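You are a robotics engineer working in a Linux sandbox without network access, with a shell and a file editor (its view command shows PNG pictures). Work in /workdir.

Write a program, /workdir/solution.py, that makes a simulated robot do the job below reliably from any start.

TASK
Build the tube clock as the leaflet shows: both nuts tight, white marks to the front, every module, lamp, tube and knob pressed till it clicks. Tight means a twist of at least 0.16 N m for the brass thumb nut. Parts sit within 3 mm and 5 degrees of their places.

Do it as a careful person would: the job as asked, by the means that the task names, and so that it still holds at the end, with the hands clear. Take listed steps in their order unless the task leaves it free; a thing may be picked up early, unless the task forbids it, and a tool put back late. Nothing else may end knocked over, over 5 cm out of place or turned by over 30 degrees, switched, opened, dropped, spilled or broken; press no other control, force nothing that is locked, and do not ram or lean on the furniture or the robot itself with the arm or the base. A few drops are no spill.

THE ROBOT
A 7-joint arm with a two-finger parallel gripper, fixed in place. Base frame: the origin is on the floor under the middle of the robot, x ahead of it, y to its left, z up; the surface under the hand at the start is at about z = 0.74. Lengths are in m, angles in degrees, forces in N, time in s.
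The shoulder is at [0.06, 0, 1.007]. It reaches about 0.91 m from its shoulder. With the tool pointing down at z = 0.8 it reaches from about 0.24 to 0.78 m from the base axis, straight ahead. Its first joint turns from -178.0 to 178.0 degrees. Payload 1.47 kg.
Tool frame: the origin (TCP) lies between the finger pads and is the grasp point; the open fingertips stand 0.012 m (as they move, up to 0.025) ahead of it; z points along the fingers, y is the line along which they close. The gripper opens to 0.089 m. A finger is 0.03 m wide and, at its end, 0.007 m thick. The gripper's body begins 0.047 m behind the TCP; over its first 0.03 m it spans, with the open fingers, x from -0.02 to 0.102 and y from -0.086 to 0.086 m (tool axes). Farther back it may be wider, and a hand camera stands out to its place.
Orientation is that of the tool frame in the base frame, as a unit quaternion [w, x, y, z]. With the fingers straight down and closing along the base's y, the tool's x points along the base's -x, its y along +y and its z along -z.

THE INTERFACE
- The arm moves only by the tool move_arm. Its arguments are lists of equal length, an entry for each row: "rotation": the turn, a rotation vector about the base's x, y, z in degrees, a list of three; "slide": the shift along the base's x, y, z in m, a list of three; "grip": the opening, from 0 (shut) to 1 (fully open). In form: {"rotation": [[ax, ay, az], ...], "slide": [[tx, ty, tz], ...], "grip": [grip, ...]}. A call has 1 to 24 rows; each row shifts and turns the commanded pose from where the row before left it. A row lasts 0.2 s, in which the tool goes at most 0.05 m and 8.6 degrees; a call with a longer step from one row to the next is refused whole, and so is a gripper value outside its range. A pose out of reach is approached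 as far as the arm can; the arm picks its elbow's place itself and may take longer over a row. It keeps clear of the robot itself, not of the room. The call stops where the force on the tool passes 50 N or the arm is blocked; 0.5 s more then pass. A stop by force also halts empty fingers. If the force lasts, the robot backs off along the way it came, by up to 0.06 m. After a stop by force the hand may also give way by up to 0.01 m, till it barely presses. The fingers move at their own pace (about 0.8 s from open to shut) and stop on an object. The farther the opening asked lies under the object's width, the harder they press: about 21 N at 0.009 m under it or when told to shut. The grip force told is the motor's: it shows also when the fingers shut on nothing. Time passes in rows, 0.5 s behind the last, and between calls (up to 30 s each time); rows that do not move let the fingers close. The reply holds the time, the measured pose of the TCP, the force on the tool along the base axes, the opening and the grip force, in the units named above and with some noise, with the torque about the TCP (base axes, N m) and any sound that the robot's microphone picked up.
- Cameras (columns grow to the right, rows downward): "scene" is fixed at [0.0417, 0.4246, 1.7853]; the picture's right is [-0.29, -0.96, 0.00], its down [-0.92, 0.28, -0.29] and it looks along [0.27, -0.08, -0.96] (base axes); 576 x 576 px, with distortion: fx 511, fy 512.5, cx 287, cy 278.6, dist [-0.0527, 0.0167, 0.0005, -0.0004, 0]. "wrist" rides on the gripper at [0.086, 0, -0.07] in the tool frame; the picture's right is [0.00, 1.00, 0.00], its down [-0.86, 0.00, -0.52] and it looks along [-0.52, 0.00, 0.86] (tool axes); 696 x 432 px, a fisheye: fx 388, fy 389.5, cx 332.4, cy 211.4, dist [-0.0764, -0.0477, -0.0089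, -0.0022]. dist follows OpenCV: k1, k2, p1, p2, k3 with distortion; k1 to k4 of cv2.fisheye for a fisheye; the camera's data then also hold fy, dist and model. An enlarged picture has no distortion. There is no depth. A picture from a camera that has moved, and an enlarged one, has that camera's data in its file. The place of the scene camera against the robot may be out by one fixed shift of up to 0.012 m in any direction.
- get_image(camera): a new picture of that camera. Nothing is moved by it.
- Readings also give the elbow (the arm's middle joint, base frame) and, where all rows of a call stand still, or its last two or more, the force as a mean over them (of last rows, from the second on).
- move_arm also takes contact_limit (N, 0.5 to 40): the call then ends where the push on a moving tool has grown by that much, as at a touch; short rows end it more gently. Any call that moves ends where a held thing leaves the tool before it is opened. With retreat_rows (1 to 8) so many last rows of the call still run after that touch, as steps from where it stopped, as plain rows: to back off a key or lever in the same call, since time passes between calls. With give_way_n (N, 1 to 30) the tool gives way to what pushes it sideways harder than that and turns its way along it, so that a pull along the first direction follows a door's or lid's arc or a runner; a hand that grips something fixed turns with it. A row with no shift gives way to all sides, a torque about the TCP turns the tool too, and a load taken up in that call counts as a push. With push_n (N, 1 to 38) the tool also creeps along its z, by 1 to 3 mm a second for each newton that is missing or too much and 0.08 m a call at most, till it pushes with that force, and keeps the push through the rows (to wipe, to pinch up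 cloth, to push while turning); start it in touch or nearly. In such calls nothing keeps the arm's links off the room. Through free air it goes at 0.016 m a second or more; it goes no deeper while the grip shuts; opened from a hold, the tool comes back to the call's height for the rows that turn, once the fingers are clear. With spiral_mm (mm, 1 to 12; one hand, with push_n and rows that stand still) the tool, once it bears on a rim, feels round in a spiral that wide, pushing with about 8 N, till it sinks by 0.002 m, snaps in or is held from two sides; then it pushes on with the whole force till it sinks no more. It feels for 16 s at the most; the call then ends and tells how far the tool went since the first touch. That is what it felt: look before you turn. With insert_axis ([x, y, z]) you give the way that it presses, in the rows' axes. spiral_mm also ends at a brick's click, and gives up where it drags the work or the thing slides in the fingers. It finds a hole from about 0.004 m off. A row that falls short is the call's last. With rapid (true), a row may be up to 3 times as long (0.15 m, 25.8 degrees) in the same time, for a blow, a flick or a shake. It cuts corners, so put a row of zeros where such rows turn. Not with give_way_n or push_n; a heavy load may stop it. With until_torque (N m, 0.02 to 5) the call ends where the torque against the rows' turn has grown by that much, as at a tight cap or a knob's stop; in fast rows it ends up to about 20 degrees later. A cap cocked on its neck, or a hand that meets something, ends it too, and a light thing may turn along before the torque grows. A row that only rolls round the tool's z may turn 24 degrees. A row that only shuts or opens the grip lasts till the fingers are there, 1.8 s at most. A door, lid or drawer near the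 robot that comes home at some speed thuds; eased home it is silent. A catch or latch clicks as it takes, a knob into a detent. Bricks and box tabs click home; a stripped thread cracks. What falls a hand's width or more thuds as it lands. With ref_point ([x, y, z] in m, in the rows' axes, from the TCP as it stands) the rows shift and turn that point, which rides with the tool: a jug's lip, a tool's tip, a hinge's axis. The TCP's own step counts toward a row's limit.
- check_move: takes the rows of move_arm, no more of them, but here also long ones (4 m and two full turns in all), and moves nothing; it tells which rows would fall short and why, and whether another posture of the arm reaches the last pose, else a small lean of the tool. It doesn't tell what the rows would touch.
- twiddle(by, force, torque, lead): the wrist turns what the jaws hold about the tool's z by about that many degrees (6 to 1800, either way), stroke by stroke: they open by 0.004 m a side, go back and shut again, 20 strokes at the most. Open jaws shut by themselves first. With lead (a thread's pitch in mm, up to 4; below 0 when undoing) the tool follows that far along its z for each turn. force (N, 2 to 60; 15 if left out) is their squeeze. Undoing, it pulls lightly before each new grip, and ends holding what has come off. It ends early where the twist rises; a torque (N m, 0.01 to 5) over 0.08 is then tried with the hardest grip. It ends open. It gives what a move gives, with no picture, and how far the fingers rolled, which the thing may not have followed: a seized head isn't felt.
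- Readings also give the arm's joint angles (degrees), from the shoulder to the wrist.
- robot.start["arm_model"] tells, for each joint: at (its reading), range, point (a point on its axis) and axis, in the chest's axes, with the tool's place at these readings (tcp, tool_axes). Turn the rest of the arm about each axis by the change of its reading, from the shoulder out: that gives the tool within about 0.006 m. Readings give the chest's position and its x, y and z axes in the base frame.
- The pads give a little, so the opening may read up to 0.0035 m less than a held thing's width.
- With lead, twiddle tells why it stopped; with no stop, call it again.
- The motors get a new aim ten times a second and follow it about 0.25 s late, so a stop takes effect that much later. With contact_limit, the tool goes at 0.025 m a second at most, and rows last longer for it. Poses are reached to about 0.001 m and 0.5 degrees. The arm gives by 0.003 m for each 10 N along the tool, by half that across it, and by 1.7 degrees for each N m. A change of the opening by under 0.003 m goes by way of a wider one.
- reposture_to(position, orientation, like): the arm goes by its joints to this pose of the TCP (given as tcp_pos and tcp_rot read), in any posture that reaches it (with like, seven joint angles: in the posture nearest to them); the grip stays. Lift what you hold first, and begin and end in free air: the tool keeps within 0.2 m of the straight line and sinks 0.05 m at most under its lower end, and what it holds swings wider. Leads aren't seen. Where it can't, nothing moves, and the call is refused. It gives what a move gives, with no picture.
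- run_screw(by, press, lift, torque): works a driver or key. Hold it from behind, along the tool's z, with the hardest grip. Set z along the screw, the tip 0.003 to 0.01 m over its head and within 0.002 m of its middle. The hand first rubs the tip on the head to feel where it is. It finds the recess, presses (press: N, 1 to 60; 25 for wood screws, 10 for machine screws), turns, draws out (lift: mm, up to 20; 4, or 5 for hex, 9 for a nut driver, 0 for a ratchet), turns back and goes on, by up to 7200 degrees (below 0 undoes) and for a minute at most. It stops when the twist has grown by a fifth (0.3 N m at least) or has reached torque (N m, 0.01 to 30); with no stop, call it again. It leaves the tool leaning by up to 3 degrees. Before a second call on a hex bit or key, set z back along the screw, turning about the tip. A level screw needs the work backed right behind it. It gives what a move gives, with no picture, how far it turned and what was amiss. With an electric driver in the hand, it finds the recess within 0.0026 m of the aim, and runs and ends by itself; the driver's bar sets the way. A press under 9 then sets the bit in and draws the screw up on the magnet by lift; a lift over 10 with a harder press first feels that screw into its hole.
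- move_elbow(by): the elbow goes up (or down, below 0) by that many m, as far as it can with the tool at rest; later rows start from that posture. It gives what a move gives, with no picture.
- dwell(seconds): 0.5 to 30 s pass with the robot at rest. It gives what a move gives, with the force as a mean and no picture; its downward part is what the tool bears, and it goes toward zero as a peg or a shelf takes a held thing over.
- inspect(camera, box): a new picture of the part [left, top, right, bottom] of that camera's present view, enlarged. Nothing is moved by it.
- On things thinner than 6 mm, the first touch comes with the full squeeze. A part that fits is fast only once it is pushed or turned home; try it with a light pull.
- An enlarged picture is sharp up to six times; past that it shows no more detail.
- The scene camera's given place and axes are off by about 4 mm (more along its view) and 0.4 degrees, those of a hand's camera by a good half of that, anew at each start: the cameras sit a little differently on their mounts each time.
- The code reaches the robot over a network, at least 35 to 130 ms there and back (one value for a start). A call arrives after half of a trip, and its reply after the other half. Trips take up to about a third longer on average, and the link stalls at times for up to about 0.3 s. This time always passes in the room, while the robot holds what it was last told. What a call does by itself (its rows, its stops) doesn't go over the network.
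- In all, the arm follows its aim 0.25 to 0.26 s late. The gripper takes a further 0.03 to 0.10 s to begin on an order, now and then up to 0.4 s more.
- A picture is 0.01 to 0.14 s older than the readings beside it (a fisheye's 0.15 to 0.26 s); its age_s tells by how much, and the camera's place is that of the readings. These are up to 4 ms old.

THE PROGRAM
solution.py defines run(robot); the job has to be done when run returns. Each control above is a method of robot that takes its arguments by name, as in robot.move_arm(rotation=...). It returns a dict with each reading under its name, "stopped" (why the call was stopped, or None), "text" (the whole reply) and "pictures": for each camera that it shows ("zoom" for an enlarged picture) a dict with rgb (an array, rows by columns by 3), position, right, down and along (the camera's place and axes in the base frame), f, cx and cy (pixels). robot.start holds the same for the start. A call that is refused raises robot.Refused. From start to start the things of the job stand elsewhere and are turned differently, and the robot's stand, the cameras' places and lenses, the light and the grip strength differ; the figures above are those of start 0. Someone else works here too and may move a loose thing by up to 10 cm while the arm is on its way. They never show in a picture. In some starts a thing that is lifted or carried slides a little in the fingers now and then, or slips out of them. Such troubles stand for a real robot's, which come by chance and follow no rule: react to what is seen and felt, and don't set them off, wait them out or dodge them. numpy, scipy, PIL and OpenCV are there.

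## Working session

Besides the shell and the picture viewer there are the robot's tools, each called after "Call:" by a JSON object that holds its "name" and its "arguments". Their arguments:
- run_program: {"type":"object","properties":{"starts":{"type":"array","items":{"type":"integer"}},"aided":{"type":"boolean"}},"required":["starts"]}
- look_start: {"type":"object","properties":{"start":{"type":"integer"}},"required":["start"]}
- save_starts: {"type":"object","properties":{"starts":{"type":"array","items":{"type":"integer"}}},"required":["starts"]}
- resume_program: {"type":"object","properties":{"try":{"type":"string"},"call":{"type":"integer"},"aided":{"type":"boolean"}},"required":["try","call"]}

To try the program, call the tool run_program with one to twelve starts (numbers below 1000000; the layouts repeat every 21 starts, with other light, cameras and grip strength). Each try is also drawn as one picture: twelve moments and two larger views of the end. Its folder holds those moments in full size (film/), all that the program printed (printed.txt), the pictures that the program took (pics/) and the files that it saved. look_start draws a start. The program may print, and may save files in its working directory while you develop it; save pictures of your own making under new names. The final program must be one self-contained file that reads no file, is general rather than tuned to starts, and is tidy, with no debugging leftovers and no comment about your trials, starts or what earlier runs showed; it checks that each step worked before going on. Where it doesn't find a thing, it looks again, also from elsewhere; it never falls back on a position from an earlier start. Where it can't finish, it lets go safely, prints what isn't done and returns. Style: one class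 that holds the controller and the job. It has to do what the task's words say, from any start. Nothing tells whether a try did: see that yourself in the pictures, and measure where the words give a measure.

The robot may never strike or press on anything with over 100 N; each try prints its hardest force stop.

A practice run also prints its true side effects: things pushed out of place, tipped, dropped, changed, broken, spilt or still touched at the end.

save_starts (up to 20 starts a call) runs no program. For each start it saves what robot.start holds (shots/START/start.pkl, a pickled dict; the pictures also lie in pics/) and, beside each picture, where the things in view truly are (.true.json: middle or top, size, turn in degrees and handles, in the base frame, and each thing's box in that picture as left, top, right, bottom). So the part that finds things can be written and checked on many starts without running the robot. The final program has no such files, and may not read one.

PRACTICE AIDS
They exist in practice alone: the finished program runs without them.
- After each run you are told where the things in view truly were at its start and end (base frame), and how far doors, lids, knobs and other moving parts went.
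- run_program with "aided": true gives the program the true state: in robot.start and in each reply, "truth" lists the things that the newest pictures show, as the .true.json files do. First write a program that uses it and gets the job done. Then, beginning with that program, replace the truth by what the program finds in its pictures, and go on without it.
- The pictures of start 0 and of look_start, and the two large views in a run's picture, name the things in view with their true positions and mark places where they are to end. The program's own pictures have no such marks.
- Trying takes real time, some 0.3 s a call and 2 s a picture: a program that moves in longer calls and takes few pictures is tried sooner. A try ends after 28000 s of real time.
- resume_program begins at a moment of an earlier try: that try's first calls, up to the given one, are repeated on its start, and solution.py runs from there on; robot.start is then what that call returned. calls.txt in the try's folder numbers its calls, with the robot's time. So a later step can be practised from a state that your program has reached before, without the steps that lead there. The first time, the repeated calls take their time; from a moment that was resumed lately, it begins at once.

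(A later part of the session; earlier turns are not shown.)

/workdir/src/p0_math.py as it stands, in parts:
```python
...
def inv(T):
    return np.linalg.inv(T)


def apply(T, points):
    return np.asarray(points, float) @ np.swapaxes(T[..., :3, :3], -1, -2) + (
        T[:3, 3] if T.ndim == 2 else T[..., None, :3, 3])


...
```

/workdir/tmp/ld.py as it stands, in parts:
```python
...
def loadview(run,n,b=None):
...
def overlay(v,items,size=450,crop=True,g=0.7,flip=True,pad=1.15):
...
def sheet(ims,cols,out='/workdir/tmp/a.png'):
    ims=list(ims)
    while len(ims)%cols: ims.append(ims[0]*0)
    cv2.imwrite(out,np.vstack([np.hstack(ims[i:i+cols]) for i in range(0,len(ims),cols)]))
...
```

```bash
cd /workdir; cat src/p4_find.py
```

```text
# ---------------------------------------------------------------------------
# Finding parts by their colours. A tint is (warmth, greenness, lightness):
# logarithms of the light, taken against the mat's own colour.
# ---------------------------------------------------------------------------
# A material's tints, and how far they spread: along the hue, across it and in lightness.
MATERIALS = {
    "mat": [((0, 0, 0), (0.3, 0.2, 2.0))],
    "wood": [((2.0, 0.05, 0.2), (0.5, 0.33, 1.7)), ((1.7, 0.35, 1.2), (0.55, 0.35, 0.7))],
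    "black": [((0.4, -0.1, -3.0), (0.9, 0.4, 1.6))],
    "pcb": [((0.6, -0.2, -1.5), (0.6, 0.35, 3.5))],
    "walnut": [((1.4, -0.45, -2.5), (1.2, 0.35, 1.7))],
    "glass": [((0.95, 0, -1.0), (0.65, 0.3, 2.4))],
    "mica": [((1.2, 0, -0.6), (0.5, 0.25, 2.2))],
    "white": [((0.7, -0.1, 0.4), (0.55, 0.35, 2.0))],
    "steel": [((0.8, -0.15, 0), (0.55, 0.35, 2.2))],
    "cream": [((1.45, 0.3, 0.3), (0.75, 0.4, 2.0))],
    "brass": [((2.9, 1.0, -0.5), (1.7, 0.9, 3.0)), ((1.1, 0.6, 1.6), (1.1, 0.6, 0.6))],
    "yellow": [((3.6, 2.0, 0), (2.2, 0.6, 2.5))],
    "red": [((3.2, -2.5, -2.5), (2.8, 0.6, 2.5))],
    "blue": [((-2.2, -0.7, -2.0), (1.7, 0.55, 2.0))],
    "orange": [((2.9, -0.6, -1.3), (1.4, 0.35, 1.6))],
}
# The share of its edges from which a find is sure, and the contrast from which a white mark is.
SURE, MARKED = 0.42, 0.4


def light_of(rgb):
    """Undoes the camera's tone curve."""
    return -np.log(1 - (np.asarray(rgb, np.float32) / 255) ** 2.2 / 1.03)


def draw_maps(view, mat):
    """Gives a view its small maps, of about a pixel to the mm: the tints, and the grain of its edges.

    The grain holds the cosine and sine of twice an edge's direction, scaled by how clear the edge is."""
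    size = round(len(view.image) * view.distance / view.f)
    small = cv2.resize(view.image, (size, size), interpolation=cv2.INTER_AREA)
    down, across = np.gradient(small, axis=(0, 1)) / (25 + small.mean(2, keepdims=True))
    field = np.stack([down ** 2 - across ** 2, -2 * down * across], axis=-1).sum(2)
    view.grain = cv2.GaussianBlur(field / (np.sum(down ** 2 + across ** 2, axis=2)[..., None] + 0.008), (0, 0), 0.8)
    view.tints, view.maps = tints_of(small, mat), {}


def on_map(view, points, T=np.eye(4)):
    return (project(view, points, T) + 0.5) * (len(view.tints) / len(view.image)) - 0.5


def tints_of(rgb, mat):
    red, green, blue = np.moveaxis(np.log(light_of(rgb) / mat + 0.02), -1, 0)
    return np.stack([red - blue, 2 * green - red - blue, green], axis=-1).astype(np.float32)


def likeness(tints, material):
    like = 0.0
    for middle, spread in MATERIALS[material]:
        axes = turn(Z, heading(np.array(middle)))[:3, :3] / spread
        like = np.maximum(like, 1 / (1 + np.sum(((tints - np.float32(middle)) @ np.float32(axes)) ** 2, axis=-1) ** 3))
    return like


def silhouette(view, solids, T=np.eye(4), margin=1):
    """Where the solids show, in the view's small maps."""
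    mask = np.zeros(view.tints.shape[:2], np.uint8)
    for body in solids:
        pixels = np.clip(on_map(view, body.corners, T), -2000, 2000)
        cv2.fillConvexPoly(mask, cv2.convexHull((pixels * 8).astype(np.int32)), 1, shift=3)
    return widened(mask, margin) > 0


def evidence(view, material):
    """A map from 1, where the view shows the material and not what lies bare there, to -1."""
    if "bare" not in view.maps:
        bare = np.maximum(likeness(view.tints, "mat"), likeness(view.tints, "wood") * ~silhouette(view, [MAT_SLAB], margin=-2))
        for colour in {body.colour for body in FIXTURES.solids} - {"mat"}:
            there = silhouette(view, [body for body in FIXTURES.solids if body.colour == colour], margin=2)
            bare[there] = np.maximum(bare[there], likeness(view.tints[there], colour))
        view.maps["bare"] = bare
    like, bare = likeness(view.tints, material), view.maps["bare"]
    return like * (1 - 1.1 * bare) - (1 - like) * (0.6 + 0.4 * bare)


def cover(view, known):
    """Weighs each pixel: not at all on the hand, and against any new find on the known (shape, pose) pairs."""
    view.weight, view.taken = np.ones(view.tints.shape[:2], np.float32), np.zeros(view.tints.shape[:2], bool)
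    for form, T in known:
        if in_frame(view, apply(T, form.skin[::20, :3])).any():
            view.taken |= silhouette(view, form.solids, T)
    view.weight[view.taken] = 0.5
    for form, T in view.hand:
        view.weight[silhouette(view, form.solids, T, 3)] = 0
    view.proofs = {}


def proof(view, material):
    """The weighed evidence and its weight, as the two layers of a map."""
    if material not in view.maps:
        view.maps[material] = evidence(view, material)
    if material not in view.proofs:
        view.proofs[material] = np.dstack([np.where(view.taken, -0.1, view.maps[material]) * view.weight, view.weight])
    return view.proofs[material]


def bare_table(views):
    """The relief's cells that hold the mat, or in which some view shows the table's wood."""
    cells, bare = np.dstack([CELLS, np.full(RELIEF_SIZE, TABLE)]), FLOOR > TABLE
    for view in views:
        wood = cv2.GaussianBlur(np.float32(likeness(view.tints, "wood") * view.weight), (0, 0), 1.5)
        bare |= sample(wood, on_map(view, cells), cv2.BORDER_CONSTANT) > 0.5
    return widened(widened(np.uint8(bare), -4), 4) > 0


def clutter_of(bare):
    """A relief that covers the large things on the table. Behind the clock, where the leaflet stands, they are tall."""
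    taken = widened(widened(np.uint8(~bare), -24), 27)
    taken[:, :cell_of(MAT)[:, 1].min() - 12] = 0
    behind = (np.abs(CELLS[..., 0]) < 280) & (CELLS[..., 1] > MAT[:, 1].max())
    rise = np.where(behind, 2.5, 0.08) * cv2.distanceTransform(taken, cv2.DIST_L2, 3)
    return np.where(taken, np.minimum(73 + rise, 280), TABLE).astype(np.float32)


def colour_merit(views, part, poses):
    """How well the pictures show the part's colours at each of the poses, from about -1 to 1."""
    votes, seen = np.zeros((2, len(poses)))
    points, normals, index = part.probes[:, :3], part.probes[:, 3:6], part.probes[:, 6]
    for view in views:
        eyes = apply(inv(poses), view.camera[None, :3, 3])
        facing = np.maximum(unit(eyes - points.mean(0))[:, 0] @ normals.T, 0)
        pixels = on_map(view, points, poses)
        total = sum(np.einsum("pn,pnk->kp", facing[:, index == k],
                              sample(proof(view, body.colour), pixels[:, index == k], cv2.BORDER_CONSTANT))
                    for k, body in enumerate(part.solids))
        votes += total[0] / (len(points) / 4)
        seen += total[1] / facing.sum(1)
    return votes / np.maximum(seen, min(len(views), 1.5) * min(1.0, 150 / part.size.max()))


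def outline_merit(views, part, poses):
    """How well the pictures' edges run along the part's at each of the poses, from about -1 to 1."""
    votes, seen = np.zeros((2, len(poses)))
    e = part.rims
    for view in views:
        rays = unit(apply(inv(poses), view.camera[None, :3, 3])[:, 0] - part.middle)
        first, second = rays @ e[:, 6:9].T, rays @ e[:, 9:12].T
        index, k = np.nonzero((np.maximum(first, second) > -0.1) & ((np.minimum(first, second) < 0.1) | (e[:, 12] > 0)))
        pixels, ahead = on_map(view, np.stack([e[k, :3], e[k, :3] + e[k, 3:6]], axis=1), poses[index]).swapaxes(0, 1)
        x, y = unit(ahead - pixels).T
        weight = sample(view.weight * ~view.taken, pixels, cv2.BORDER_CONSTANT) / np.bincount(index)[index]
        cosine, sine = sample(view.grain, pixels).T
        votes += np.bincount(index, weight * (cosine * (x * x - y * y) + sine * 2 * x * y), len(poses))
        seen += np.bincount(index, weight, len(poses))
    return votes / np.maximum(seen, min(len(views), 1.5) * min(1.0, 150 / part.size.max()))


def showing(views, point, radius=0.0):
    """The views that take in a place."""
    return [view for view in views if in_frame(view, point + radius * np.array([0 * X, X, -X, Y, -Y])).any()]


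def likely_places(views, part, colour, ground, room):
    """Yields the places in the room (a mask of cells) where the views show a patch of the colour, the best first."""
    radius = 2.0 if colour == "orange" else part.size[1] / 4
    heights = np.array([above for above in (7, 15, 28, 42) if above < 0.7 * part.size[2] + 5])
    grid = np.moveaxis(np.mgrid[-560:560:3.0, -230:330:3.0], 0, -1)
    grid = grid[height_under(room, grid)]
    points = np.stack([np.c_[grid, height_under(ground, grid) + above] for above in heights])
    total = np.zeros((*points.shape[:-1], 2), np.float32)
    for view in views:
        patches, around = (cv2.GaussianBlur(proof(view, colour), (0, 0), radius * k / 1.5) for k in (1, 4))
        patches[..., 0] -= 0.7 * np.maximum(around[..., 0] + 0.2, 0)
        strength, straight = (cv2.GaussianBlur(edges, (0, 0), part.size[1] / 3) for edges in (length(view.grain), view.grain))
        patches[..., 0] -= np.clip(0.6 - 6 * (strength - length(straight)), 0, 0.6) * patches[..., 1]
        seen = in_frame(view, points)
        total[seen] += sample(patches, on_map(view, points[seen]))
    merit = total[..., 0] / np.maximum(total[..., 1], min(len(views), 1.7)) - heights[:, None] ** 2 / 9000
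    merit[total[..., 1] < 0.3] = -1
    while merit.max() > -0.5:
        place = points[np.unravel_index(np.argmax(merit), merit.shape)]
        merit[:, length(grid - place[:2]) < max(18, 0.3 * part.size.max())] = -1
        yield Record(colour=colour, at=place)


def rough_merit(views, part, poses):
    return outline_merit(views, part, poses) + 0.5 * colour_merit(views, part, poses)


def hunt(views, part, place, ground, rng):
    """By random search, a few unlike poses that suit the pictures and bring the part's colour near a place."""
    count, tilts, large = 1500, tilt_of(part.rests), part.size.max() > 30
    odds = 1 / (np.abs(tilts - tilts[:, None]) < 8).sum(1)
    lean = rng.normal(0, 22, (count, 3)) * (rng.random((count, 1)) < 0.3 * large) * (1, 1, 0)
    poses = turn(Z, rng.uniform(0, 360, count)) @ turn(lean) @ part.rests[rng.choice(len(odds), count, p=odds / odds.sum())]
    points, bodies = part.probes[:, :3], [part.solids[int(k)] for k in part.probes[:, 6]]
    anchors = rng.choice(points[[body.colour == place.colour for body in bodies]], (count, 1))
    poses = moved(poses, place.at - apply(poses, anchors)[:, 0] + rng.normal(0, 3, (count, 3)))
    poses = moved(poses, -np.outer(headroom(ground, points, poses), Z))
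    arm = np.array([np.delete(part.size, k).max() / 2 for k in range(3)])
    spread = np.r_[3 + part.size / 25, np.minimum(np.degrees(3.5 / arm), 15 if large else 5)]
    unplugged = points[[body.edges != "none" for body in bodies]]
    for share in (1.3, 1, 0.7, 0.5, 0.35, 0.2, 0):
        gap = np.minimum(np.abs(headroom(ground, points, poses)), np.abs(headroom(ground, unplugged, poses)))
        merit = rough_merit(views, part, poses) - 0.015 * gap
        poses, merit = poses[np.argsort(-merit)], -np.sort(-merit)
        niche = np.round(1.4 * poses[:, 2, :3] * (Z if part.is_round else 1)) @ (9, 3, 1)
        rank = np.cumsum(niche[:, None] == niche, axis=1).diagonal()
        best, leaders = poses[rank <= 10][:30], poses[(rank == 1) & (merit > max(0.3, 0.75 * merit[0]))][:3]
        steps = pose(part.middle) @ nudge(rng.normal(0, 1, (10 * len(best), 6)) * spread * share) @ pose(-part.middle)
        poses = np.concatenate([best, np.repeat(best, 10, axis=0) @ steps])
    return leaders


def middle_of(part, T):
    return apply(T, part.middle)


def is_at(T, place):
    """Whether a part stands upright over a seat or a holder."""
    return length((T - place)[:2, 3]) < 4 and tilt_of(T) < 8


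def gap_under(kind, T, ground):
    """How far a part is above the ground, or above the holder or seat that it is in."""
    gaps = [T[2, 3] - place[2, 3] for place in SEATS[kind] + HOLDERS.get(kind, [])
            if length((T - place)[:2, 3]) < (3 if tilt_of(T) < 5 else 8)]
    points = np.vstack([PARTS[kind].corners, PARTS[kind].edges[::5, :3]])
    return min([headroom(ground, points, T), *gaps], key=abs)


def settled(kind, T, ground):
    """The pose made level with the part's nearest way of resting, and put on what bears it."""
    part = PARTS[kind]
    up, ups = T[2, :3], part.rests[:, 2, :3]
    if part.is_round:
        ups = (turn(Z, heading(up) - heading(ups))[:, :3, :3] @ ups[..., None])[..., 0]
    frame = pose(middle_of(part, T))
    T = frame @ swing(T[:3, :3] @ ups[np.argmin(angle_between(ups, up))], Z) @ inv(frame) @ T
    gap = gap_under(kind, T, ground)
    return moved(T, (0, 0, -gap * (abs(gap) < 9)))


def mark_spin(views, part, T, others):
    """The turn about its axis that brings a tube's or lamp's mark where it shows, and the mark's contrast."""
    spins, stripe = np.arange(0, 360, 2.0), next(body.corners for body in part.solids if body.colour == "white")
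    (half, _, high), (_, front, low) = stripe.max(0), stripe.min(0)
    rings = apply(T @ turn(Z, spins), [(0, front, z) for z in np.linspace(low + 2, high - 2, 4)])
    flank = int(round(np.degrees((half + 1.3) / -front) / 2))
    contrast = np.full((len(views), len(spins)), np.nan)
    for k, view in enumerate(views):
        facing = np.sum(unit(view.camera[:3, 3] - rings[:, 0]) * -(T @ turn(Z, spins))[:, :3, 1], axis=1)
        seen = in_sight(view, rings.reshape(-1, 3), others).reshape(-1, 4).all(1) & (facing > 0.15)
        light = np.log(sample(view.image, project(view, rings)).min(-1) + 12).min(1)
        core = np.minimum(np.roll(light, flank // 4), np.roll(light, -(flank // 4)))
        step = core - np.maximum(np.roll(light, flank), np.roll(light, -flank))
        contrast[k, seen] = step[seen]
    votes = np.nansum(contrast, 0) / np.maximum(np.isfinite(contrast).sum(0), 1)
    votes = sum(np.roll(votes, k) for k in (-1, 0, 1)) / 3
    return spins[np.argmax(votes)], votes.max()


def refine(views, kind, T, ground, others, spans=(2.5, 1.5, 0.8, 0.5)):
    """Fits a part to the pictures, starting from the pose T. Gives its pose and how well that is borne out."""
    part = PARTS[kind]

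    def fitted(T, free, spans):
        frame = pose(middle_of(part, T)) @ turn(Z, heading(T[:3, 2]))
        lying = part.is_round and abs(T[2, 2]) < 0.1
        stiffness = (0.3, 0.3, 0.3, 0.02, 0.02, 0.02) if free else (0.3, 0.3, 60, 0.02 if lying else 1e5, 1e5, 0.02)
        T = fit(views, part, T, frame, stiffness, others, spans)
        afloat = min(0.2, 0.03 * max(0, abs(gap_under(kind, T, ground)) - 2))
        return Record(kind=kind, T=T, support=edge_support(views, part, T, others) - 0.04 * free - afloat)

    free = fitted(T, True, spans)
    finds = [free, fitted(settled(kind, free.T, ground), False, spans[1:]), fitted(settled(kind, T, ground), False, spans)]
    find = max(finds, key=lambda find: find.support)
    find.merit = find.support + 0.25 * colour_merit(views, part, find.T[None])[0] + 0.04 * find.T[2, 2]
    return find


def flipped(part, T):
    return T @ pose(part.middle) @ turn(Z if part.keyed and not part.is_round else X, 180) @ pose(-part.middle)


def appraise(views, kind, poses, ground, others):
    """The best fit from any of the poses, also with the part the other way round, and with its mark sought."""
    part = PARTS[kind]
    find = max((refine(views, kind, T, ground, others) for T in poses), key=lambda find: find.merit)
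    if kind not in REVERSIBLE:
        find = max(find, refine(views, kind, flipped(part, find.T), ground, others), key=lambda find: find.merit)
    elif tilt_of(find.T) > 90:
        find.T = flipped(part, find.T)
    spin, contrast = mark_spin(views, part, find.T, others) if part.marked else (0, 0)
    if contrast > 0.3:
        find = refine(views, kind, find.T @ turn(Z, spin), ground, others, (1.2, 0.8, 0.5))
    find.mark, find.done = contrast, False
    return find


def slid(view, part, T, pads, others):
    """The pose of a held part, which may have slid between the pads (a frame like the tool's) or turned about them."""
    steps = np.mgrid[-6:7:1.5, :1, -6:13:1.5, :1, -24:25:3, :1].reshape(6, -1).T
    poses = pads @ nudge(steps) @ inv(pads) @ T
    guess = poses[np.argmax(rough_merit([view], part, poses) - 0.006 * length(steps * (1, 0, 1, 0, 0.4, 0)))]
    sideways = 2 if part.keyed and not part.is_round else 1e5
    fits = [fit([view], part, start, pads, (3, 100, 3, sideways, 0.3, sideways), others, (1.5, 1, 0.6, 0.5)) for start in (T, guess)]
    supports = [edge_support([view], part, option, others) for option in (T, *fits)]
    return (T, *fits)[np.argmax(np.array(supports) - (0, 0.05, 0.1))]


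def spun(view, part, T, others):
    """The pose of a held part that may have turned about its own axis, as its mark tells."""
    frame = pose(middle_of(part, T))
    seen = fit([view], part, T, frame, (0.3, 0.3, 3, 1e5, 1e5, 1e5), others, (1.2, 0.8, 0.5))
    spin, contrast = mark_spin([view], part, seen, others)
    seen = fit([view], part, seen @ turn(Z, spin), frame, (0.3, 0.3, 3, 1e5, 1e5, 0.02), others, (0.8, 0.5))
    spin = turn_of(inv(T) @ seen)[2]
    return T @ turn(Z, spin) if contrast > MARKED and 2.5 < abs(spin) < 40 else T
```

```bash
cd /workdir; cat src/p0_math.py src/p1_shape.py src/p3_fit.py
```

```text
import contextlib
import functools
import itertools
from types import SimpleNamespace as Record

import cv2
import numpy as np
from scipy.spatial import ConvexHull
from scipy.spatial.transform import Rotation

# ---------------------------------------------------------------------------
# Frames. Lengths are in mm and angles in degrees; a pose is a 4 x 4 matrix.
# ---------------------------------------------------------------------------
X, Y, Z = np.eye(3)


def length(v):
    return np.sqrt(np.einsum("...i,...i", v, v))


def unit(v):
    return np.asarray(v, float) / (length(v)[..., None] + 1e-12)


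def wrap(angle):
    return (angle + 180.0) % 360.0 - 180.0


def heading(v):
    return np.degrees(np.arctan2(v[..., 1], v[..., 0]))


def angle_between(a, b):
    return np.degrees(np.arccos(np.clip(np.sum(unit(a) * unit(b), axis=-1), -1, 1)))


def pose(at=(0, 0, 0), axes=np.eye(3)):
    T = np.tile(np.eye(4), (*np.broadcast_shapes(np.shape(at)[:-1], np.shape(axes)[:-2]), 1, 1))
    T[..., :3, 3], T[..., :3, :3] = at, axes
    return T


def shift(x=0.0, y=0.0, z=0.0):
    return pose((x, y, z))


def turn(axis, angle=1.0):
    """The turn about an axis; several axes or several angles give several turns."""
    vector = np.asarray(axis, float) * np.asarray(angle, float)[..., None]
    return pose(axes=Rotation.from_rotvec(vector, degrees=True).as_matrix())


def turn_of(T):
    return Rotation.from_matrix(T[..., :3, :3]).as_rotvec(degrees=True)


def swing(a, b):
    """The shortest turn that takes direction a to direction b."""
    return turn(unit(np.cross(a, b) + 1e-7 * X), angle_between(a, b))


def nudge(step):
    """A pose from three shifts and a rotation vector."""
    step = np.asarray(step, float)
    return pose(step[..., :3]) @ turn(step[..., 3:])


def inv(T):
    return np.linalg.inv(T)


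def apply(T, points):
    return np.asarray(points, float) @ np.swapaxes(T[..., :3, :3], -1, -2) + (
        T[:3, 3] if T.ndim == 2 else T[..., None, :3, 3])


def moved(T, by):
    return pose(by) @ T


def tilt_of(T):
    return angle_between(T[..., :3, 2], Z)


# The tool pointing down, with its camera on the +x side.
DOWN = turn(X, 180)
# The hand camera's nominal place on the tool (x right, y down, z along).
MOUNT = pose((85.5, 0, -70.4), np.array([[0, 1, 0], [-0.856, 0, -0.517], [-0.517, 0, 0.856]]).T)


# ---------------------------------------------------------------------------
# Shapes: convex solids, with the rims of holes drawn on their faces.
# ---------------------------------------------------------------------------
def circle(r, x=0.0, y=0.0, sides=36):
    a = (np.arange(sides) + 0.5) * 2 * np.pi / sides
    return np.c_[x + r * np.cos(a), y + r * np.sin(a)]


def oblong(span, width, x=0.0, y=0.0, taper=0.0):
    a, b = span / 2, width / 2
    return np.array([[-a, -b], [a, -b], [a - taper, b], [taper - a, b]]) + (x, y)


def level(outline, z):
    return np.c_[outline, np.full(len(outline), float(z))]


def prism(outline, low, high):
    return np.vstack([level(outline, low), level(outline, high)])


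def lathe(*profile):
    return np.vstack([level(circle(r), z) for r, z in profile])


def dots(a, b, step):
    n = max(1, int(round(length(b - a) / step)))
    return a + np.outer((np.arange(n) + 0.5) / n, b - a)


def solid(corners, colour="black", edges="all"):
    """A convex body. The edges that show are 'all', those of the 'top', its 'outline' or 'none'."""
    hull, middle = ConvexHull(corners), (corners.min(0) + corners.max(0)) / 2
    return Record(corners=corners, hull=hull, colour=colour, edges=edges, middle=middle,
                  radius=length(corners - middle).max(), planes=np.unique(hull.equations.round(5), axis=0))


def inside(body, points, margin=0.0):
    return (points @ body.planes[:, :3].T + body.planes[:, 3]).max(-1) < margin


def shape(solids, holes=(), step=1.0):
    """Samples the edges and the skin of solids. A hole is (radius, x, the height of a rim, +1 if it faces up)."""
    edges, skin = [], []
    for index, body in enumerate(solids):
        hull, normals = body.hull, body.hull.equations[:, :3]
        for i, k in itertools.product(range(len(normals)), range(3 * (body.edges != "none"))):
            j = hull.neighbors[i, k]
            flat = normals[i] @ normals[j]
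            if j > i and flat < 0.9998 and (body.edges != "top" or max(normals[i, 2], normals[j, 2]) > 0.99):
                a, b = hull.points[np.delete(hull.simplices[i], k)]
                sharp = flat < 0.85 and body.edges != "outline"
                edges += [[*p, *unit(b - a), *normals[i], *normals[j], sharp] for p in dots(a, b, step)]
        a, b, c = hull.points[hull.simplices].transpose(1, 0, 2)
        area = length(np.cross(b - a, c - a)) / 2
        count = np.arange(int(area.sum() / (1.6 * step) ** 2) + 1) + 0.5
        face = np.searchsorted(np.cumsum(area), count / len(count) * area.sum())
        u, v = np.sqrt(count * 0.7549 % 1)[:, None], (count * 0.5698 % 1)[:, None]
        points = (1 - u) * a[face] + u * (1 - v) * b[face] + u * v * c[face]
        skin.append(np.c_[points, normals[face], np.full(len(face), index)])
    skin = np.vstack(skin)
    for index, body in enumerate(solids):
        if body.colour != "glass":
            skin = skin[(skin[:, 6] == index) | ~inside(body, skin[:, :3] + 0.1 * skin[:, 3:6])]
    for r, x, z, up in holes:
        rim = level(circle(r, x), z)
        for a, b in zip(rim, np.roll(rim, -1, axis=0)):
            edges += [[*p, *unit(b - a), *up * Z, *up * Z, True] for p in dots(a, b, step)]
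        skin = skin[(length(skin[:, :2] - (x, 0)) > r) | (np.abs(skin[:, 2] - z) > 1)]
    return Record(solids=solids, edges=np.array(edges).reshape(-1, 13), skin=skin,
                  corners=np.vstack([body.corners for body in solids]))


def hidden(solids, eye, points):
    """Which points the opaque solids hide from the eye."""
    covered = np.zeros(len(points), bool)
    reach, ray = length(eye - points)[:, None], unit(eye - points)
    offsets, radii = np.array([body.middle for body in solids]) - eye, np.array([body.radius for body in solids])
    close = (offsets @ ray.T) ** 2 > (np.sum(offsets ** 2, axis=1) - radii ** 2)[:, None]
    for k in np.flatnonzero(close.any(1)):
        planes, near = solids[k].planes, np.flatnonzero(close[k] & ~covered)
        if len(near) and solids[k].colour != "glass":
            rate = planes[:, :3] @ ray[near].T + 1e-9
            cross = -(planes[:, :3] @ points[near].T + planes[:, 3:] + 0.05) / rate
            enter = np.where(rate < 0, cross, 0).max(0, initial=0.3)
            covered[near] = enter < np.where(rate > 0, cross, reach[near].T).min(0)
    return covered


def contour(form, eye):
    """The edge samples of a shape that show from the eye, and their directions."""
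    e = form.edges
    ray = eye - e[:, :3]
    first, second = np.sum(ray * e[:, 6:9], 1) > 0, np.sum(ray * e[:, 9:12], 1) > 0
    e = e[(first != second) | (first & (e[:, 12] > 0))]
    e = e[~hidden(form.solids, eye, e[:, :3])]
    return e[:, :3], e[:, 3:6]


# ---------------------------------------------------------------------------
# Reliefs: the height of what stands on the table, in cells of 1 mm.
# ---------------------------------------------------------------------------
RELIEF_CORNER, RELIEF_SIZE = np.array([-640, -400]), np.array([1281, 841])
CELLS = np.dstack(np.mgrid[:RELIEF_SIZE[0], :RELIEF_SIZE[1]]) + RELIEF_CORNER


def cell_of(points):
    return np.clip((points[..., :2] - RELIEF_CORNER + 0.5).astype(int), 0, RELIEF_SIZE - 1)


def height_under(relief, points):
    cell = cell_of(points)
    return relief[cell[..., 0], cell[..., 1]]


def with_solids(relief, solids, T=np.eye(4)):
    relief = relief.copy()
    for body in solids:
        planes, cells = body.planes @ inv(T) + (0, 0, 1e-9, 0), cell_of(apply(T, body.corners))
        box = tuple(slice(low, high + 1) for low, high in zip(cells.min(0), cells.max(0)))
        z = -(CELLS[box] @ planes[:, :2].T + planes[:, 3]) / planes[:, 2]
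        top, bottom = z[..., planes[:, 2] > 0].min(-1), z[..., planes[:, 2] < 0].max(-1)
        relief[box] = np.where(top >= bottom, np.maximum(top, relief[box]), relief[box])
    return relief


def widened(relief, margin):
    """Lets what is high grow sideways by the margin, or shrink if that is below 0."""
    disc = cv2.getStructuringElement(cv2.MORPH_ELLIPSE, (2 * abs(margin) + 1, 2 * abs(margin) + 1))
    return (cv2.dilate if margin > 0 else cv2.erode)(relief, disc)


def headroom(relief, points, poses):
    """How far the points, put at each pose, could sink before they touch the relief."""
    points = apply(poses, points)
    return (points[..., 2] - height_under(relief, points)).min(-1)


FLOOR = with_solids(np.full(RELIEF_SIZE, TABLE, np.float32), [MAT_SLAB])
BARE_KIT = with_solids(FLOOR, FIXTURES.solids)


# ---------------------------------------------------------------------------
# Fitting shapes to the edges in pictures. A view has image, f, centre, camera
# (its pose) and hand (the fingers that may hide things, as a shape and a pose).
# ---------------------------------------------------------------------------
def project(view, points, T=np.eye(4)):
    """Pixels of points that are given in the frame T."""
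    p = apply(inv(view.camera) @ T, points)
    return view.centre + view.f * p[..., :2] / np.maximum(p[..., 2:], 1.0)


def sample(image, pixels, border=cv2.BORDER_REPLICATE):
    flat = pixels.reshape(-1, 2).astype(np.float32)
    grid = np.vstack([flat, np.zeros((-len(flat) % 512 or 512, 2), np.float32)]).reshape(-1, 512, 2)
    values = cv2.remap(image, grid, None, cv2.INTER_LINEAR, borderMode=border)
    return values.reshape(-1, *image.shape[2:])[:len(flat)].reshape(*pixels.shape[:-1], *image.shape[2:])


def in_frame(view, points):
    pixels = project(view, points)
    return np.all((pixels > 3) & (pixels < np.array(view.image.shape[1::-1]) - 4), axis=-1)


def in_sight(view, points, others=()):
    """Which points lie in the picture and behind neither the hand nor the other (shape, pose) pairs."""
    seen = in_frame(view, points)
    for form, T in [*others, *view.hand]:
        if seen.any():
            seen[seen] = ~hidden(form.solids, apply(inv(T), view.camera[:3, 3]), apply(inv(T), points[seen]))
    return seen


def edge_samples(view, form, T, others=()):
    """The shape's visible edge points (own frame), with their pixels and normals in the picture."""
    points, tangents = contour(form, apply(inv(T), view.camera[:3, 3]))
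    seen = in_sight(view, apply(T, points), others)
    points, tangents = points[seen], tangents[seen]
    pixels = project(view, points, T)
    along = unit(project(view, points + 0.1 * tangents, T) - pixels)
    return points, pixels, along[:, ::-1] * (-1, 1)


def edge_matches(view, form, T, span, others=()):
    """Looks across each model edge, up to span mm, for the picture's edge."""
    points, pixels, normals = edge_samples(view, form, T, others)
    scale = view.f / length(apply(T, points) - view.camera[:3, 3])
    reach = int(np.ceil(max(span * scale.mean(), 2.0))) + 2 if len(points) else 3
    steps = np.arange(-reach - 1, reach + 2.0)
    sideways = normals[:, ::-1] * (1, -1)
    profile = np.mean([sample(view.image, (pixels + k * sideways)[:, None] + steps[:, None] * normals[:, None])
                       for k in (-2, 0, 2)], axis=0)
    slope = length(profile[:, 2:] - profile[:, :-2])
    contrast = slope / (25 + np.maximum(profile[:, 2:], profile[:, :-2]).mean(2))
    peak = (slope[:, 1:-1] >= slope[:, :-2]) & (slope[:, 1:-1] > slope[:, 2:])
    offsets = steps[2:-2]
    strength = peak * contrast[:, 1:-1] ** 2 / (contrast[:, 1:-1] ** 2 + 0.09 ** 2)
    best = np.argmax(strength * np.exp(-(offsets / reach) ** 2), axis=1)
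    row = np.arange(len(points))
    before, top, after = (slope[row, best + k] for k in range(3))
    offset = offsets[best] + np.clip(0.5 * (before - after) / (before - 2 * top + after - 1e-6), -0.5, 0.5)
    return Record(points=points, normals=normals, pixels=pixels + offset[:, None] * normals,
                  weight=strength[row, best], scale=scale, miss=offset / scale)


def misses(view, match, T):
    return np.sum((project(view, match.points, T) - match.pixels) * match.normals, axis=1) / match.scale


def solve(residual, weight, x, stiffness, width):
    """Robust Gauss-Newton steps; stiffness draws x toward zero."""
    for _ in range(4):
        r = residual(x)
        J = np.stack([residual(x + 0.01 * e) - r for e in np.eye(len(x))], axis=1) / 0.01
        w = weight / (1 + (r / width) ** 2) ** 2
        x = x - np.linalg.solve(J.T @ (w[:, None] * J) + np.diag(stiffness), J.T @ (w * r) + stiffness * x)
    return x


def fit(views, form, T, frame, stiffness, others=(), spans=(2.5, 1.5, 0.8, 0.5)):
    """Shifts and turns the pose T, along and about the frame's axes, till the shape's edges lie on the pictures'."""
    def place(x):
        return frame @ nudge(x) @ inv(frame) @ T

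    def residual(x):
        there = place(x)
        return np.concatenate([misses(view, match, there) for view, match in zip(views, matches)])

    x = np.zeros(6)
    for span in spans:
        matches = [edge_matches(view, form, place(x), span, others) for view in views]
        x = solve(residual, np.concatenate([match.weight for match in matches]), x, np.array(stiffness), 0.6 * span)
    return place(x)


def edge_support(views, form, T, others=(), slack=0.45):
    """The share of the shape's visible edges that the pictures bear out."""
    matches = [edge_matches(view, form, T, 2 * slack, others) for view in views]
    votes = np.concatenate([m.weight * np.exp(-(m.miss / np.maximum(slack, 1.2 / m.scale)) ** 2) for m in matches])
    return votes.sum() / max(len(votes), 40)
```

```bash
cd /workdir; cat src/dev_tail.py tmp/ld.py tmp/ed.py tmp/lg.sh tmp/reg.py tmp/y3.py
```

```text
# ===== DEV =====
import pickle, time, os, traceback, glob
MAX_TROUBLES = 4
MAX_REAL = 2700
STOP_AFTER = None
np.set_printoptions(precision=1, suppress=True, linewidth=200)
Base = ClockBuilder
def pf(kind, T): return '%s %s tilt %.0f yaw %.0f' % (kind, middle_of(PARTS[kind], T), tilt_of(T), heading(T[:3, 0]))
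class ClockBuilder(Base):
    def __init__(self, robot):
        self.ncall = 0; self.nview = 0; self.logf = open('log.txt', 'a'); self.t0 = time.time()
        if robot.start['clock'] < 1: super().__init__(robot)
        else:
            states = [pickle.load(open(f, 'rb')) for f in glob.glob('/workdir/tmp/resume*.pk')]
            vars(self).update(min(states, key=lambda s: length((s['kit'] @ s['aim'])[:3, 3] - 1000 * np.array(robot.start['tcp_pos'])))); self.robot, self.reply = robot, robot.start
            vars(self).setdefault('gap_made', False)
            self.clutter = np.maximum(clutter_of(FLOOR > TABLE), 50)
            if self.bare is not None:
                if self.bare.ndim == 1: self.bare = np.unpackbits(self.bare)[:FLOOR.size].reshape(FLOOR.shape) > 0
                self.note_clutter()
        self.troubles = 0
    def log(self, *a): print('%4d %5.0f' % (self.ncall, self.reply['clock']), *a, file=self.logf, flush=True)
    def checkpoint(self):
        d = {k: v for k, v in vars(self).items() if k not in ('robot', 'logf', 'reply', 't0', 'clutter')}
        if d['bare'] is not None: d['bare'] = np.packbits(d['bare'])
        pickle.dump(d, open('state_%d.pk' % self.ncall, 'wb'))
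    def call(self, control, **kw):
        self.ncall += 1
        if time.time() - self.t0 > MAX_REAL: self.troubles = 99; globals()['PATIENCE'] = 0
        try: return super().call(control, **kw)
        finally:
            r = self.reply; T = self.tool(); opt = {k: v for k, v in kw.items() if k not in ('rotation', 'slide', 'grip', 'insert_axis', 'position', 'orientation', 'like')}
            extra = {k[:14]: str(v)[:60] for k, v in r.items() if k not in ('stopped', 'text', 'clock', 'tcp_pos', 'tcp_rot', 'wrist_force', 'ft_torque', 'width', 'grip_force', 'joint angles', 'elbow', 'chest position', 'chest axes', 'pictures', 'truth', 'mean force') and not k.startswith('joints allow') and not k.startswith('stop')}
            self.log('   .', control[:6], len(kw.get('slide', [])), opt or '', T[:3, 3], 'lean %.0f' % lean_of(T), 'F', np.array(r['wrist_force']) @ self.kit[:3, :3], 'Mz %.2f' % r['ft_torque'][2], 'w %.1f' % self.width(), 'q', np.round(r['joint angles']).astype(int), (r['stopped'] or '')[:60], extra or '',
                     ('part %s' % self.carried()[:3, 3]) if self.held else '')
    def look(self, point, size, without=None):
        self.ncall += 1; real = self.robot.inspect; got = {}
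        class R:
            def inspect(_, **k): got['r'] = real(**k); return got['r']
        keep, self.robot = self.robot, R()
        try: v = super().look(point, size, without)
        finally: self.robot = keep
        v.name = self.ncall; self.truth = got['r'].get('truth', [])
        pickle.dump(dict(f=v.f, centre=v.centre, distance=v.distance, told=v.told, mount=v.mount, camera=v.camera, width=self.width(), tool=v.hand[0][1], mat=self.mat, kit=self.kit, eye=self.eye, point=point,
                         things=[(t.kind, t.T, t is without) for t in self.things], held=self.held and (self.held.kind, self.carried()), truth=self.truth), open('view_%d.pk' % self.ncall, 'wb'))
        near = sorted(self.truth, key=lambda t: length(apply(inv(self.kit), 1000 * np.array(t['centre'])) - point))[:1] if size < 380 and size != 300 else []
        self.log('  look', np.array(point), size.__round__(), *['TRUE %s %s tilt %s yaw %.0f' % (t['name'][:14], apply(inv(self.kit), 1000 * np.array(t['centre'])), t['tilt'], wrap(t['yaw'] - heading(self.kit[:3, 0]))) for t in near])
        return v
    def locate_clock(self):
        super().locate_clock(); self.log('KIT', self.kit[:3, 3], '%.2f' % heading(self.kit[:3, 0]), 'eye', self.eye[:3, 3], turn_of(self.eye) * 10, 'mat', self.mat * 100); self.checkpoint()
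    def add(self, find, views):
        self.log(' ADD', pf(find.kind, find.T), 'sup %.2f mark %.2f' % (find.support, find.mark)); super().add(find, views)
    def examine(self, thing):
        self.log(' EXAMINE', pf(thing.kind, thing.T)); v = super().examine(thing)
        self.log(' SEEN' if v else ' NOT SEEN', pf(thing.kind, thing.T), 'sup %.2f mark %.2f views %d' % (getattr(thing, 'support', 0), getattr(thing, 'mark', 0), len(v or []))); return v
    def plan(self, thing, *a):
        t = time.process_time(); m = super().plan(thing, *a)
        if m: G = thing.T @ m.grasp; H = m.target @ m.grasp
        self.log(' PLAN %.1fs' % (time.process_time() - t), *(['cost %.2f w %.0f gap %.1f' % (m.cost, m.grip.width, m.gap), 'tip', apply(m.grasp, finger_reach(m.grip.width) * Z), 'lean %.0f -> %.0f cam %.0f -> %.0f' % (lean_of(G), lean_of(H), heading(G[:3, 0]), heading(H[:3, 0])), 'to', pf(thing.kind, m.target)] if m else ['none'])); return m
    def pick(self, thing, *a):
        super().pick(thing, *a); self.log(' PICKED', pf(thing.kind, thing.T))
    def check_hold(self):
        T = self.carried(); tool = self.tool(); super().check_hold(); F = self.carried(); D = inv(tool) @ F @ inv(T) @ tool
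        self.log(' HOLD', pf(self.held.kind, T), 'by', (F - T)[:3, 3], turn_of(D), 'grip', self.reply['grip_force'])
    def sits(self, thing):
        ok = super().sits(thing); self.log(' SITS', ok); return ok
    def attempt(self, thing, seat=None):
        self.checkpoint(); self.log('ATTEMPT', thing.kind, None if seat is None else seat[:3, 3], 'real %.0f' % (time.time() - self.t0)); super().attempt(thing, seat)
        if self.troubles >= MAX_TROUBLES: raise Trouble('dev: too many troubles')
    def recover(self):
        self.troubles += 1; self.log('RECOVER', traceback.format_exc().strip().split('\n')[-1].split('Trouble')[-1]); super().recover()
    def build(self):
        if self.bare is None:
            if self.mat is None: self.locate_clock()
            self.survey()
        if STOP_AFTER == 'survey': return self.checkpoint()
        self.tidy()
        for kind in SEATS: self.install(kind)
        self.checkpoint()
import sys,time,pickle,os,glob; sys.path.insert(0,'/workdir')
os.chdir('/workdir/tmp')
from solution import *
def load(run,n):
    b=Base.__new__(Base); vars(b).update(pickle.load(open(f'/workdir/runs/{run}/state_{n}.pk','rb')))
    b.reply={'chest position':np.array([0,0,1.007])}
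    if b.bare is not None:
        if b.bare.ndim==1: b.bare=np.unpackbits(b.bare)[:FLOOR.size].reshape(FLOOR.shape)>0
        b.note_clutter()
    return b
def relief_pic(b,rel=None,box=(-640,640,-400,440),s=1):
    rel=b.relief() if rel is None else rel
    im=cv2.applyColorMap(np.uint8(np.clip((rel+12)/150,0,1)**0.6*255),cv2.COLORMAP_TURBO)
    im=im[box[0]+640:box[1]+640,box[2]+400:box[3]+400].transpose(1,0,2)[::-1]
    im=cv2.resize(im,None,fx=s,fy=s,interpolation=cv2.INTER_NEAREST).copy()
    for x in range(-600,601,100): cv2.putText(im,str(x),(int((x-box[0])*s)-12,12),0,.4,(255,255,255),1)
    for y in range(-400,401,100): cv2.putText(im,str(y),(0,int((box[3]-y)*s)+3),0,.4,(255,255,255),1)
    return im
def loadview(run,n,b=None):
    d=pickle.load(open(f'/workdir/runs/{run}/view_{n}.pk','rb'))
    ns=sorted(int(p.split('_')[-1][:-3]) for p in glob.glob(f'/workdir/runs/{run}/view_*.pk'))
    fs=sorted(glob.glob(f'/workdir/runs/{run}/pics/*_zoom.png'),key=lambda p:int(os.path.basename(p).split('_')[0]))
    f=fs[ns.index(n)-len(ns)]
    rgb=cv2.imread(f)[:,:,::-1].copy()
    v=Record(rgb=rgb,image=cv2.GaussianBlur(np.float32(rgb),(0,0),1),name=str(n),**d)
    v.hand=[(fingers(round(d['width']),round(d['width'])),d['tool'])]
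    draw_maps(v,d['mat']); cover(v,[(PARTS[k],T) for k,T,w in d['things'] if not w])
    v.others=[(FIXTURES,np.eye(4))]+[(PARTS[k],T) for k,T,w in d['things'] if not w]
    return v
def overlay(v,items,size=450,crop=True,g=0.7,flip=True,pad=1.15):
    P=np.vstack([edge_samples(v,f,T)[1] for f,T in items]+[np.zeros((0,2))])
    im=(255*(v.rgb[:,:,::-1]/255.)**g).astype('u1')
    if crop and len(P): lo,hi=P.min(0),P.max(0); c=(lo+hi)/2; h=(hi-lo).max()/2*pad+5
    else: c=np.array([348,348.]); h=348
    s=size/2/h; M=np.array([[s,0,size/2-s*c[0]],[0,s,size/2-s*c[1]]])
    if flip: M=np.array([[-s,0,size/2+s*c[0]],[0,-s,size/2+s*c[1]]])
    im=cv2.warpAffine(im,M,(size,size),flags=cv2.INTER_CUBIC)
    for p in P@M[:,:2].T+M[:,2]: cv2.circle(im,(int(p[0]*16),int(p[1]*16)),12,(255,0,255),-1,cv2.LINE_AA,4)
    cv2.putText(im,v.name,(4,14),0,.5,(0,255,0),1); return im
def sheet(ims,cols,out='/workdir/tmp/a.png'):
    ims=list(ims)
    while len(ims)%cols: ims.append(ims[0]*0)
    cv2.imwrite(out,np.vstack([np.hstack(ims[i:i+cols]) for i in range(0,len(ims),cols)]))
def rect(v,O,U,W,lo,hi,s,st=2,g=0.6):
    x,y=np.meshgrid(np.arange(lo[0],hi[0],1/s),np.arange(hi[1],lo[1],-1/s))
    uv=project(v,np.array(O)+x[...,None]*U+y[...,None]*W).astype('f4')
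    im=cv2.remap(v.rgb,uv[...,0],uv[...,1],cv2.INTER_CUBIC)[:,:,::-1]; im=(255*(im/255.)**g).astype('u1'); o=im.copy()
    for a in range(-500,500,st):
        x=int(round((a-lo[0])*s)); y=int(round((hi[1]-a)*s))
        cv2.line(o,(x,0),(x,2000),(0,255,0),1); cv2.line(o,(0,y),(2000,y),(0,255,0),1)
    im=cv2.addWeighted(im,.82,o,.18,0)
    for a in range(-500,500,st*2):
        x=int(round((a-lo[0])*s)); y=int(round((hi[1]-a)*s))
        cv2.putText(im,str(a),(x-8,10),0,.38,(255,0,255),1); cv2.putText(im,str(a),(0,y+3),0,.38,(255,0,255),1)
    return im
def pack(ims,out='/workdir/tmp/a.png'):
    H=max(i.shape[0] for i in ims); cv2.imwrite(out,np.hstack([np.pad(i,((0,H-i.shape[0]),(0,4),(0,0))) for i in ims]))
def sharpness(views,form,T):
    s=[]
    for v in views:
        _,p,n=edge_samples(v,form,T,v.others)
        a,b=sample(v.image,p+1.2*n),sample(v.image,p-1.2*n)
        c=np.linalg.norm(a-b,axis=1)/(40+np.maximum(a,b).mean(1)); s.append(np.sqrt(c+0.01))
    return np.concatenate(s).mean()
def tune(build,par,sets,rounds=(0.5,0.2,0.1),fixed=(),stiff=(.3,.3,1e4,1e5,1e5,.02)):
    """sets: list of [views,T]"""
    par=dict(par)
    for st in rounds:
        form=build(**par)
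        for s in sets: s[1]=fit(s[0],form,s[1],pose(s[1][:3,3]),stiff,s[0][0].others,(max(2.5*st,.5),0.5))
        for k in par:
            if k in fixed: continue
            sc=[]
            for j in range(-3,4):
                form=build(**{**par,k:par[k]+st*j}); sc.append(np.mean([sharpness(V,form,T) for V,T in sets]))
            par[k]=round(par[k]+st*(np.argmax(sc)-3),2)
    return {k:float(v) for k,v in par.items()}
def sub(f,a,b):
    s=open('/workdir/src/'+f).read(); assert s.count(a)==1,(f,a,s.count(a)); open('/workdir/src/'+f,'w').write(s.replace(a,b))
def span(f,a,b,new):
    s=open('/workdir/src/'+f).read(); assert s.count(a)==1,(f,a,s.count(a)); i=s.index(a); j=s.index(b,i+1) if b else len(s)
    open('/workdir/src/'+f,'w').write(s[:i]+new+s[j:])
#!/bin/bash
# lg.sh run from to [all]
awk -v a=$2 -v b=$3 '$1>=a && $1<=b' /workdir/runs/$1/log.txt | { if [ -z "$4" ]; then grep -v '^ *[0-9]* *[0-9]*    \.' ; else grep -v move_e | { if [ "$4" = q ]; then cat; else sed 's/ q \[[^]]*\]//'; fi; }; fi; } | sed -e 's/stopped in row \([0-9]*\): the force on the tool changed by as much as was asked[^[]* part/TOUCH\1 part/' -e "s/'contact_limit': /cl/" -e 's/  */ /g' | cut -c1-230
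from ld import *
NAMES={'fascia':'fascia','red module':'red','blue module':'blue','yellow module':'yellow','tube':'digit','lamp':'colon','nut':'thumb','knob':'knob','spacer':'spacer'}
def survey_of(run):
    ns=sorted(int(p.split('_')[-1][:-3]) for p in glob.glob(f'/workdir/runs/{run}/view_*.pk'))
    L=[l.split() for l in open(f'/workdir/runs/{run}/log.txt') if ' look ' in l]
    sv=[int(l[0]) for l in L if l[-1]=='300'][:16]
    cal=[loadview(run,n) for n in ns[:6]]
    kit,eye=calibrate(cal,cal[1].kit)
    V=[loadview(run,n) for n in sv]
    for v in V: v.camera=corrected(v,kit,eye); v.hand=[(f,inv(kit)@v.kit@T) for f,T in v.hand]; v.maps={}
    truth={}
    for v in V:
        for t in v.truth: truth[(t['name'],tuple(np.round(t['centre'],2)))]=t
    return kit,V,list(truth.values())
def check(run):
    kit,V,truth=survey_of(run)
    b=Base.__new__(Base); b.kit=kit; b.things=[]; b.rng=np.random.default_rng(0); b.reply={'chest position':np.array([0,0,1.007])}
    asked=[]
    b.examine=lambda f: asked.append(f)
    t=time.process_time()
    b.bare=bare_table(V); b.note_clutter(); b.take_stock(V)
    out=[]
    def err(f):
        return min([length(apply(inv(kit),1000*np.array(x['centre']))-middle_of(PARTS[f.kind],f.T)) for x in truth if NAMES[f.kind] in x['name']]+[999])
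    print(run,'%.0fs'%(time.process_time()-t),'missing',{k:b.missing(k) for k in PARTS if b.missing(k)},'wrong',[(f.kind,middle_of(PARTS[f.kind],f.T).round(),round(err(f))) for f in b.things if err(f)>6],
          'asked',[(f.kind,round(float(f.support),2),round(err(f))) for f in asked],flush=True)
if __name__=='__main__':
    for run in sys.argv[1:]: check(run)
from ld import *
def show(b,t,m):
    if not m: print('none'); return
    G=t.T@m.grasp; H=m.target@m.grasp
    print('cost %.2f w %.0f gap %.1f' % (m.cost, m.grip.width, m.gap), 'tip', apply(m.grasp, finger_reach(m.grip.width) * Z), 'lean %.0f -> %.0f cam %.0f -> %.0f' % (lean_of(G), lean_of(H), heading(G[:3, 0]), heading(H[:3, 0])), 'last', posture(G,b.shoulder()).last.round(), posture(H,b.shoulder()).last.round(), 'to', pf(t.kind, m.target))
if __name__=='__main__':
  b=load('025_start29',68)
  t=[t for t in b.loose('tube') if tilt_of(t.T)>6][0]
  show(b,t,b.plan_to_rest(t))
  for run in ['021_start0','021_start4','023_start2','025_start28','025_start26','023_start6']:
    ns=sorted(int(p.split('_')[-1][:-3]) for p in glob.glob(f'/workdir/runs/{run}/state_*.pk'))
    for n in ns:
        b=load(run,n)
        if not b.open_seats('nut') and b.open_seats('lamp'): break
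    print(run,n,b.shoulder())
    for t in b.loose('lamp'):
        for s in SEATS['lamp']: show(b,t,b.plan_to_seat(t,s))
```

```bash
cd /workdir/tmp; cp -r ../src ../src_bak5; ./lg.sh 030_start41 0 82 | grep -v ' look ' | head -50; cat > z1.py <<'E'
from ld import *
run='030_start41'
V=[loadview(run,n) for n in (53,56,60)]
ims=[]
for v in V:
    ims.append(overlay(v,[],size=600,crop=False))
sheet(ims,3)
for t in V[0].truth: print(t['name'], apply(inv(V[0].kit),1000*np.array(t['centre'])), t.get('tilt'), t.get('yaw'), t.get('size'))
E
python z1.py
```

```text
 14 34 KIT [252.6 422.4 752.2] -44.99 eye [-0.6 1.2 -2.8] [-1.1 0.8 0.5] mat [36.7 52.6 56.2]
 51 93 ADD fascia [ 0.1 -110. 16. ] tilt 0 yaw 0 sup 0.82 mark 0.00
 51 93 ADD red module [-254.8 108.1 16.4] tilt 0 yaw -1 sup 0.64 mark 0.00
 51 93 ADD blue module [-345. 107.9 13.9] tilt 0 yaw 90 sup 0.74 mark 0.00
 51 93 ADD yellow module [255.1 107.9 15.6] tilt 0 yaw 0 sup 0.68 mark 0.00
 51 93 ADD tube [-379.9 18. 41.1] tilt 0 yaw -5 sup 0.70 mark 0.11
 51 93 ADD tube [-315. 18. 41.1] tilt 0 yaw 35 sup 0.69 mark 1.24
 51 93 ADD tube [-250. 18. 41.] tilt 0 yaw 0 sup 0.69 mark 0.98
 51 93 ADD tube [250. 18. 41.1] tilt 0 yaw 20 sup 0.71 mark 1.08
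 51 93 ADD tube [314.9 18.1 41.1] tilt 0 yaw -70 sup 0.68 mark 1.13
 51 93 ADD lamp [-375. -56.9 35. ] tilt 0 yaw -1 sup 0.78 mark 1.32
 51 93 ADD tube [376.9 -39.6 21.8] tilt 69 yaw -94 sup 0.63 mark 0.33
 51 93 EXAMINE lamp [368.9 -98. 23.3] tilt 133 yaw 45
 60 144 NOT SEEN lamp [370.2 -98.4 21.9] tilt 135 yaw 156 sup 0.57 mark 0.46 views 0
 60 144 ADD nut [ 309.9 -106.8 8. ] tilt 0 yaw -158 sup 0.75 mark 0.00
 60 144 ADD nut [ 249.8 -106.8 8. ] tilt 0 yaw 17 sup 0.71 mark 0.00
 60 144 ADD knob [317.1 106.2 8.7] tilt 0 yaw 138 sup 0.52 mark 0.00
 60 144 ADD knob [380. 108.2 8.7] tilt 0 yaw 135 sup 0.54 mark 0.00
 60 144 ADD spacer [-404.8 71. 7. ] tilt 0 yaw -70 sup 0.81 mark 0.00
 60 144 ADD spacer [-357. -183. -5.] tilt 0 yaw 4 sup 0.76 mark 0.00
 60 144 PLAN 6.3s cost 3.19 w 25 gap 6.5 tip [ 6.9 0.2 22.9] lean 31 -> 38 cam 91 -> 15 to tube [380. 18. 41.] tilt 0 yaw -167
 60 144 ATTEMPT tube None real 251
 60 144 EXAMINE tube [376.9 -39.6 21.8] tilt 69 yaw -94
 65 185 SEEN tube [376.9 -39.6 22. ] tilt 70 yaw -88 sup 0.68 mark 1.05 views 2
 65 185 PLAN 1.9s cost 3.26 w 25 gap 6.5 tip [ 6.9 -0. 22.9] lean 32 -> 38 cam 92 -> -90 to tube [380. 18. 41.] tilt 0 yaw 90
 72 202 PICKED tube [376.9 -39.5 21.8] tilt 70 yaw -97
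 77 211 HOLD tube [380.6 19.6 60.2] tilt 0 yaw 90 by [-0.1 -0.3 0.5] [ 0. 0.7 -0. ] grip 26.2
 81 218 ATTEMPT red module [-72.7 60. 26. ] real 306
 81 218 EXAMINE red module [-254.8 108.1 16.4] tilt 0 yaw -1
brass spacer [-405.3   70.8    6.8] 0 75.0 [0.014, 0.013, 0.014]
brass spacer [-357.3 -183.8   -5.2] 0 -129.0 [0.014, 0.013, 0.014]
gold fascia [   0.5 -110.3   15.8] 0 -45.0 [0.332, 0.044, 0.004]
brass thumb nut [ 250.1 -106.8    7.8] 0 -45.0 [0.024, 0.024, 0.016]
brass thumb nut [ 310.2 -107.5    7.8] 0 -45.0 [0.024, 0.024, 0.016]
digit tube [-250.5   17.7   40.8] 0 -45.0 [0.026, 0.026, 0.075]
digit tube [-315.5   17.7   40.8] 0 -10.0 [0.026, 0.026, 0.075]
digit tube [-380.6   17.8   40.8] 0 -95.0 [0.026, 0.026, 0.075]
digit tube [250.1  17.7  40.8] 0 -25.0 [0.026, 0.026, 0.075]
digit tube [315.2  17.7  40.8] 0 -115.0 [0.026, 0.026, 0.075]
digit tube [376.7 -39.6  21.8] 70 -131.0 [0.026, 0.026, 0.075]
colon lamp [-374.9  -57.2   34.8] 0 -45.0 [0.013, 0.013, 0.062]
colon lamp [368.2 -91.9   9.8] 99 -55.0 [0.013, 0.013, 0.062]
red power module [-255.4  107.5   15.8] 0 -45.0 [0.044, 0.028, 0.023]
blue timer module [-344.5  107.6   13.8] 0 45.0 [0.044, 0.028, 0.018]
yellow receiver module [255.1 107.5  14.8] 0 -45.0 [0.044, 0.028, 0.021]
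```

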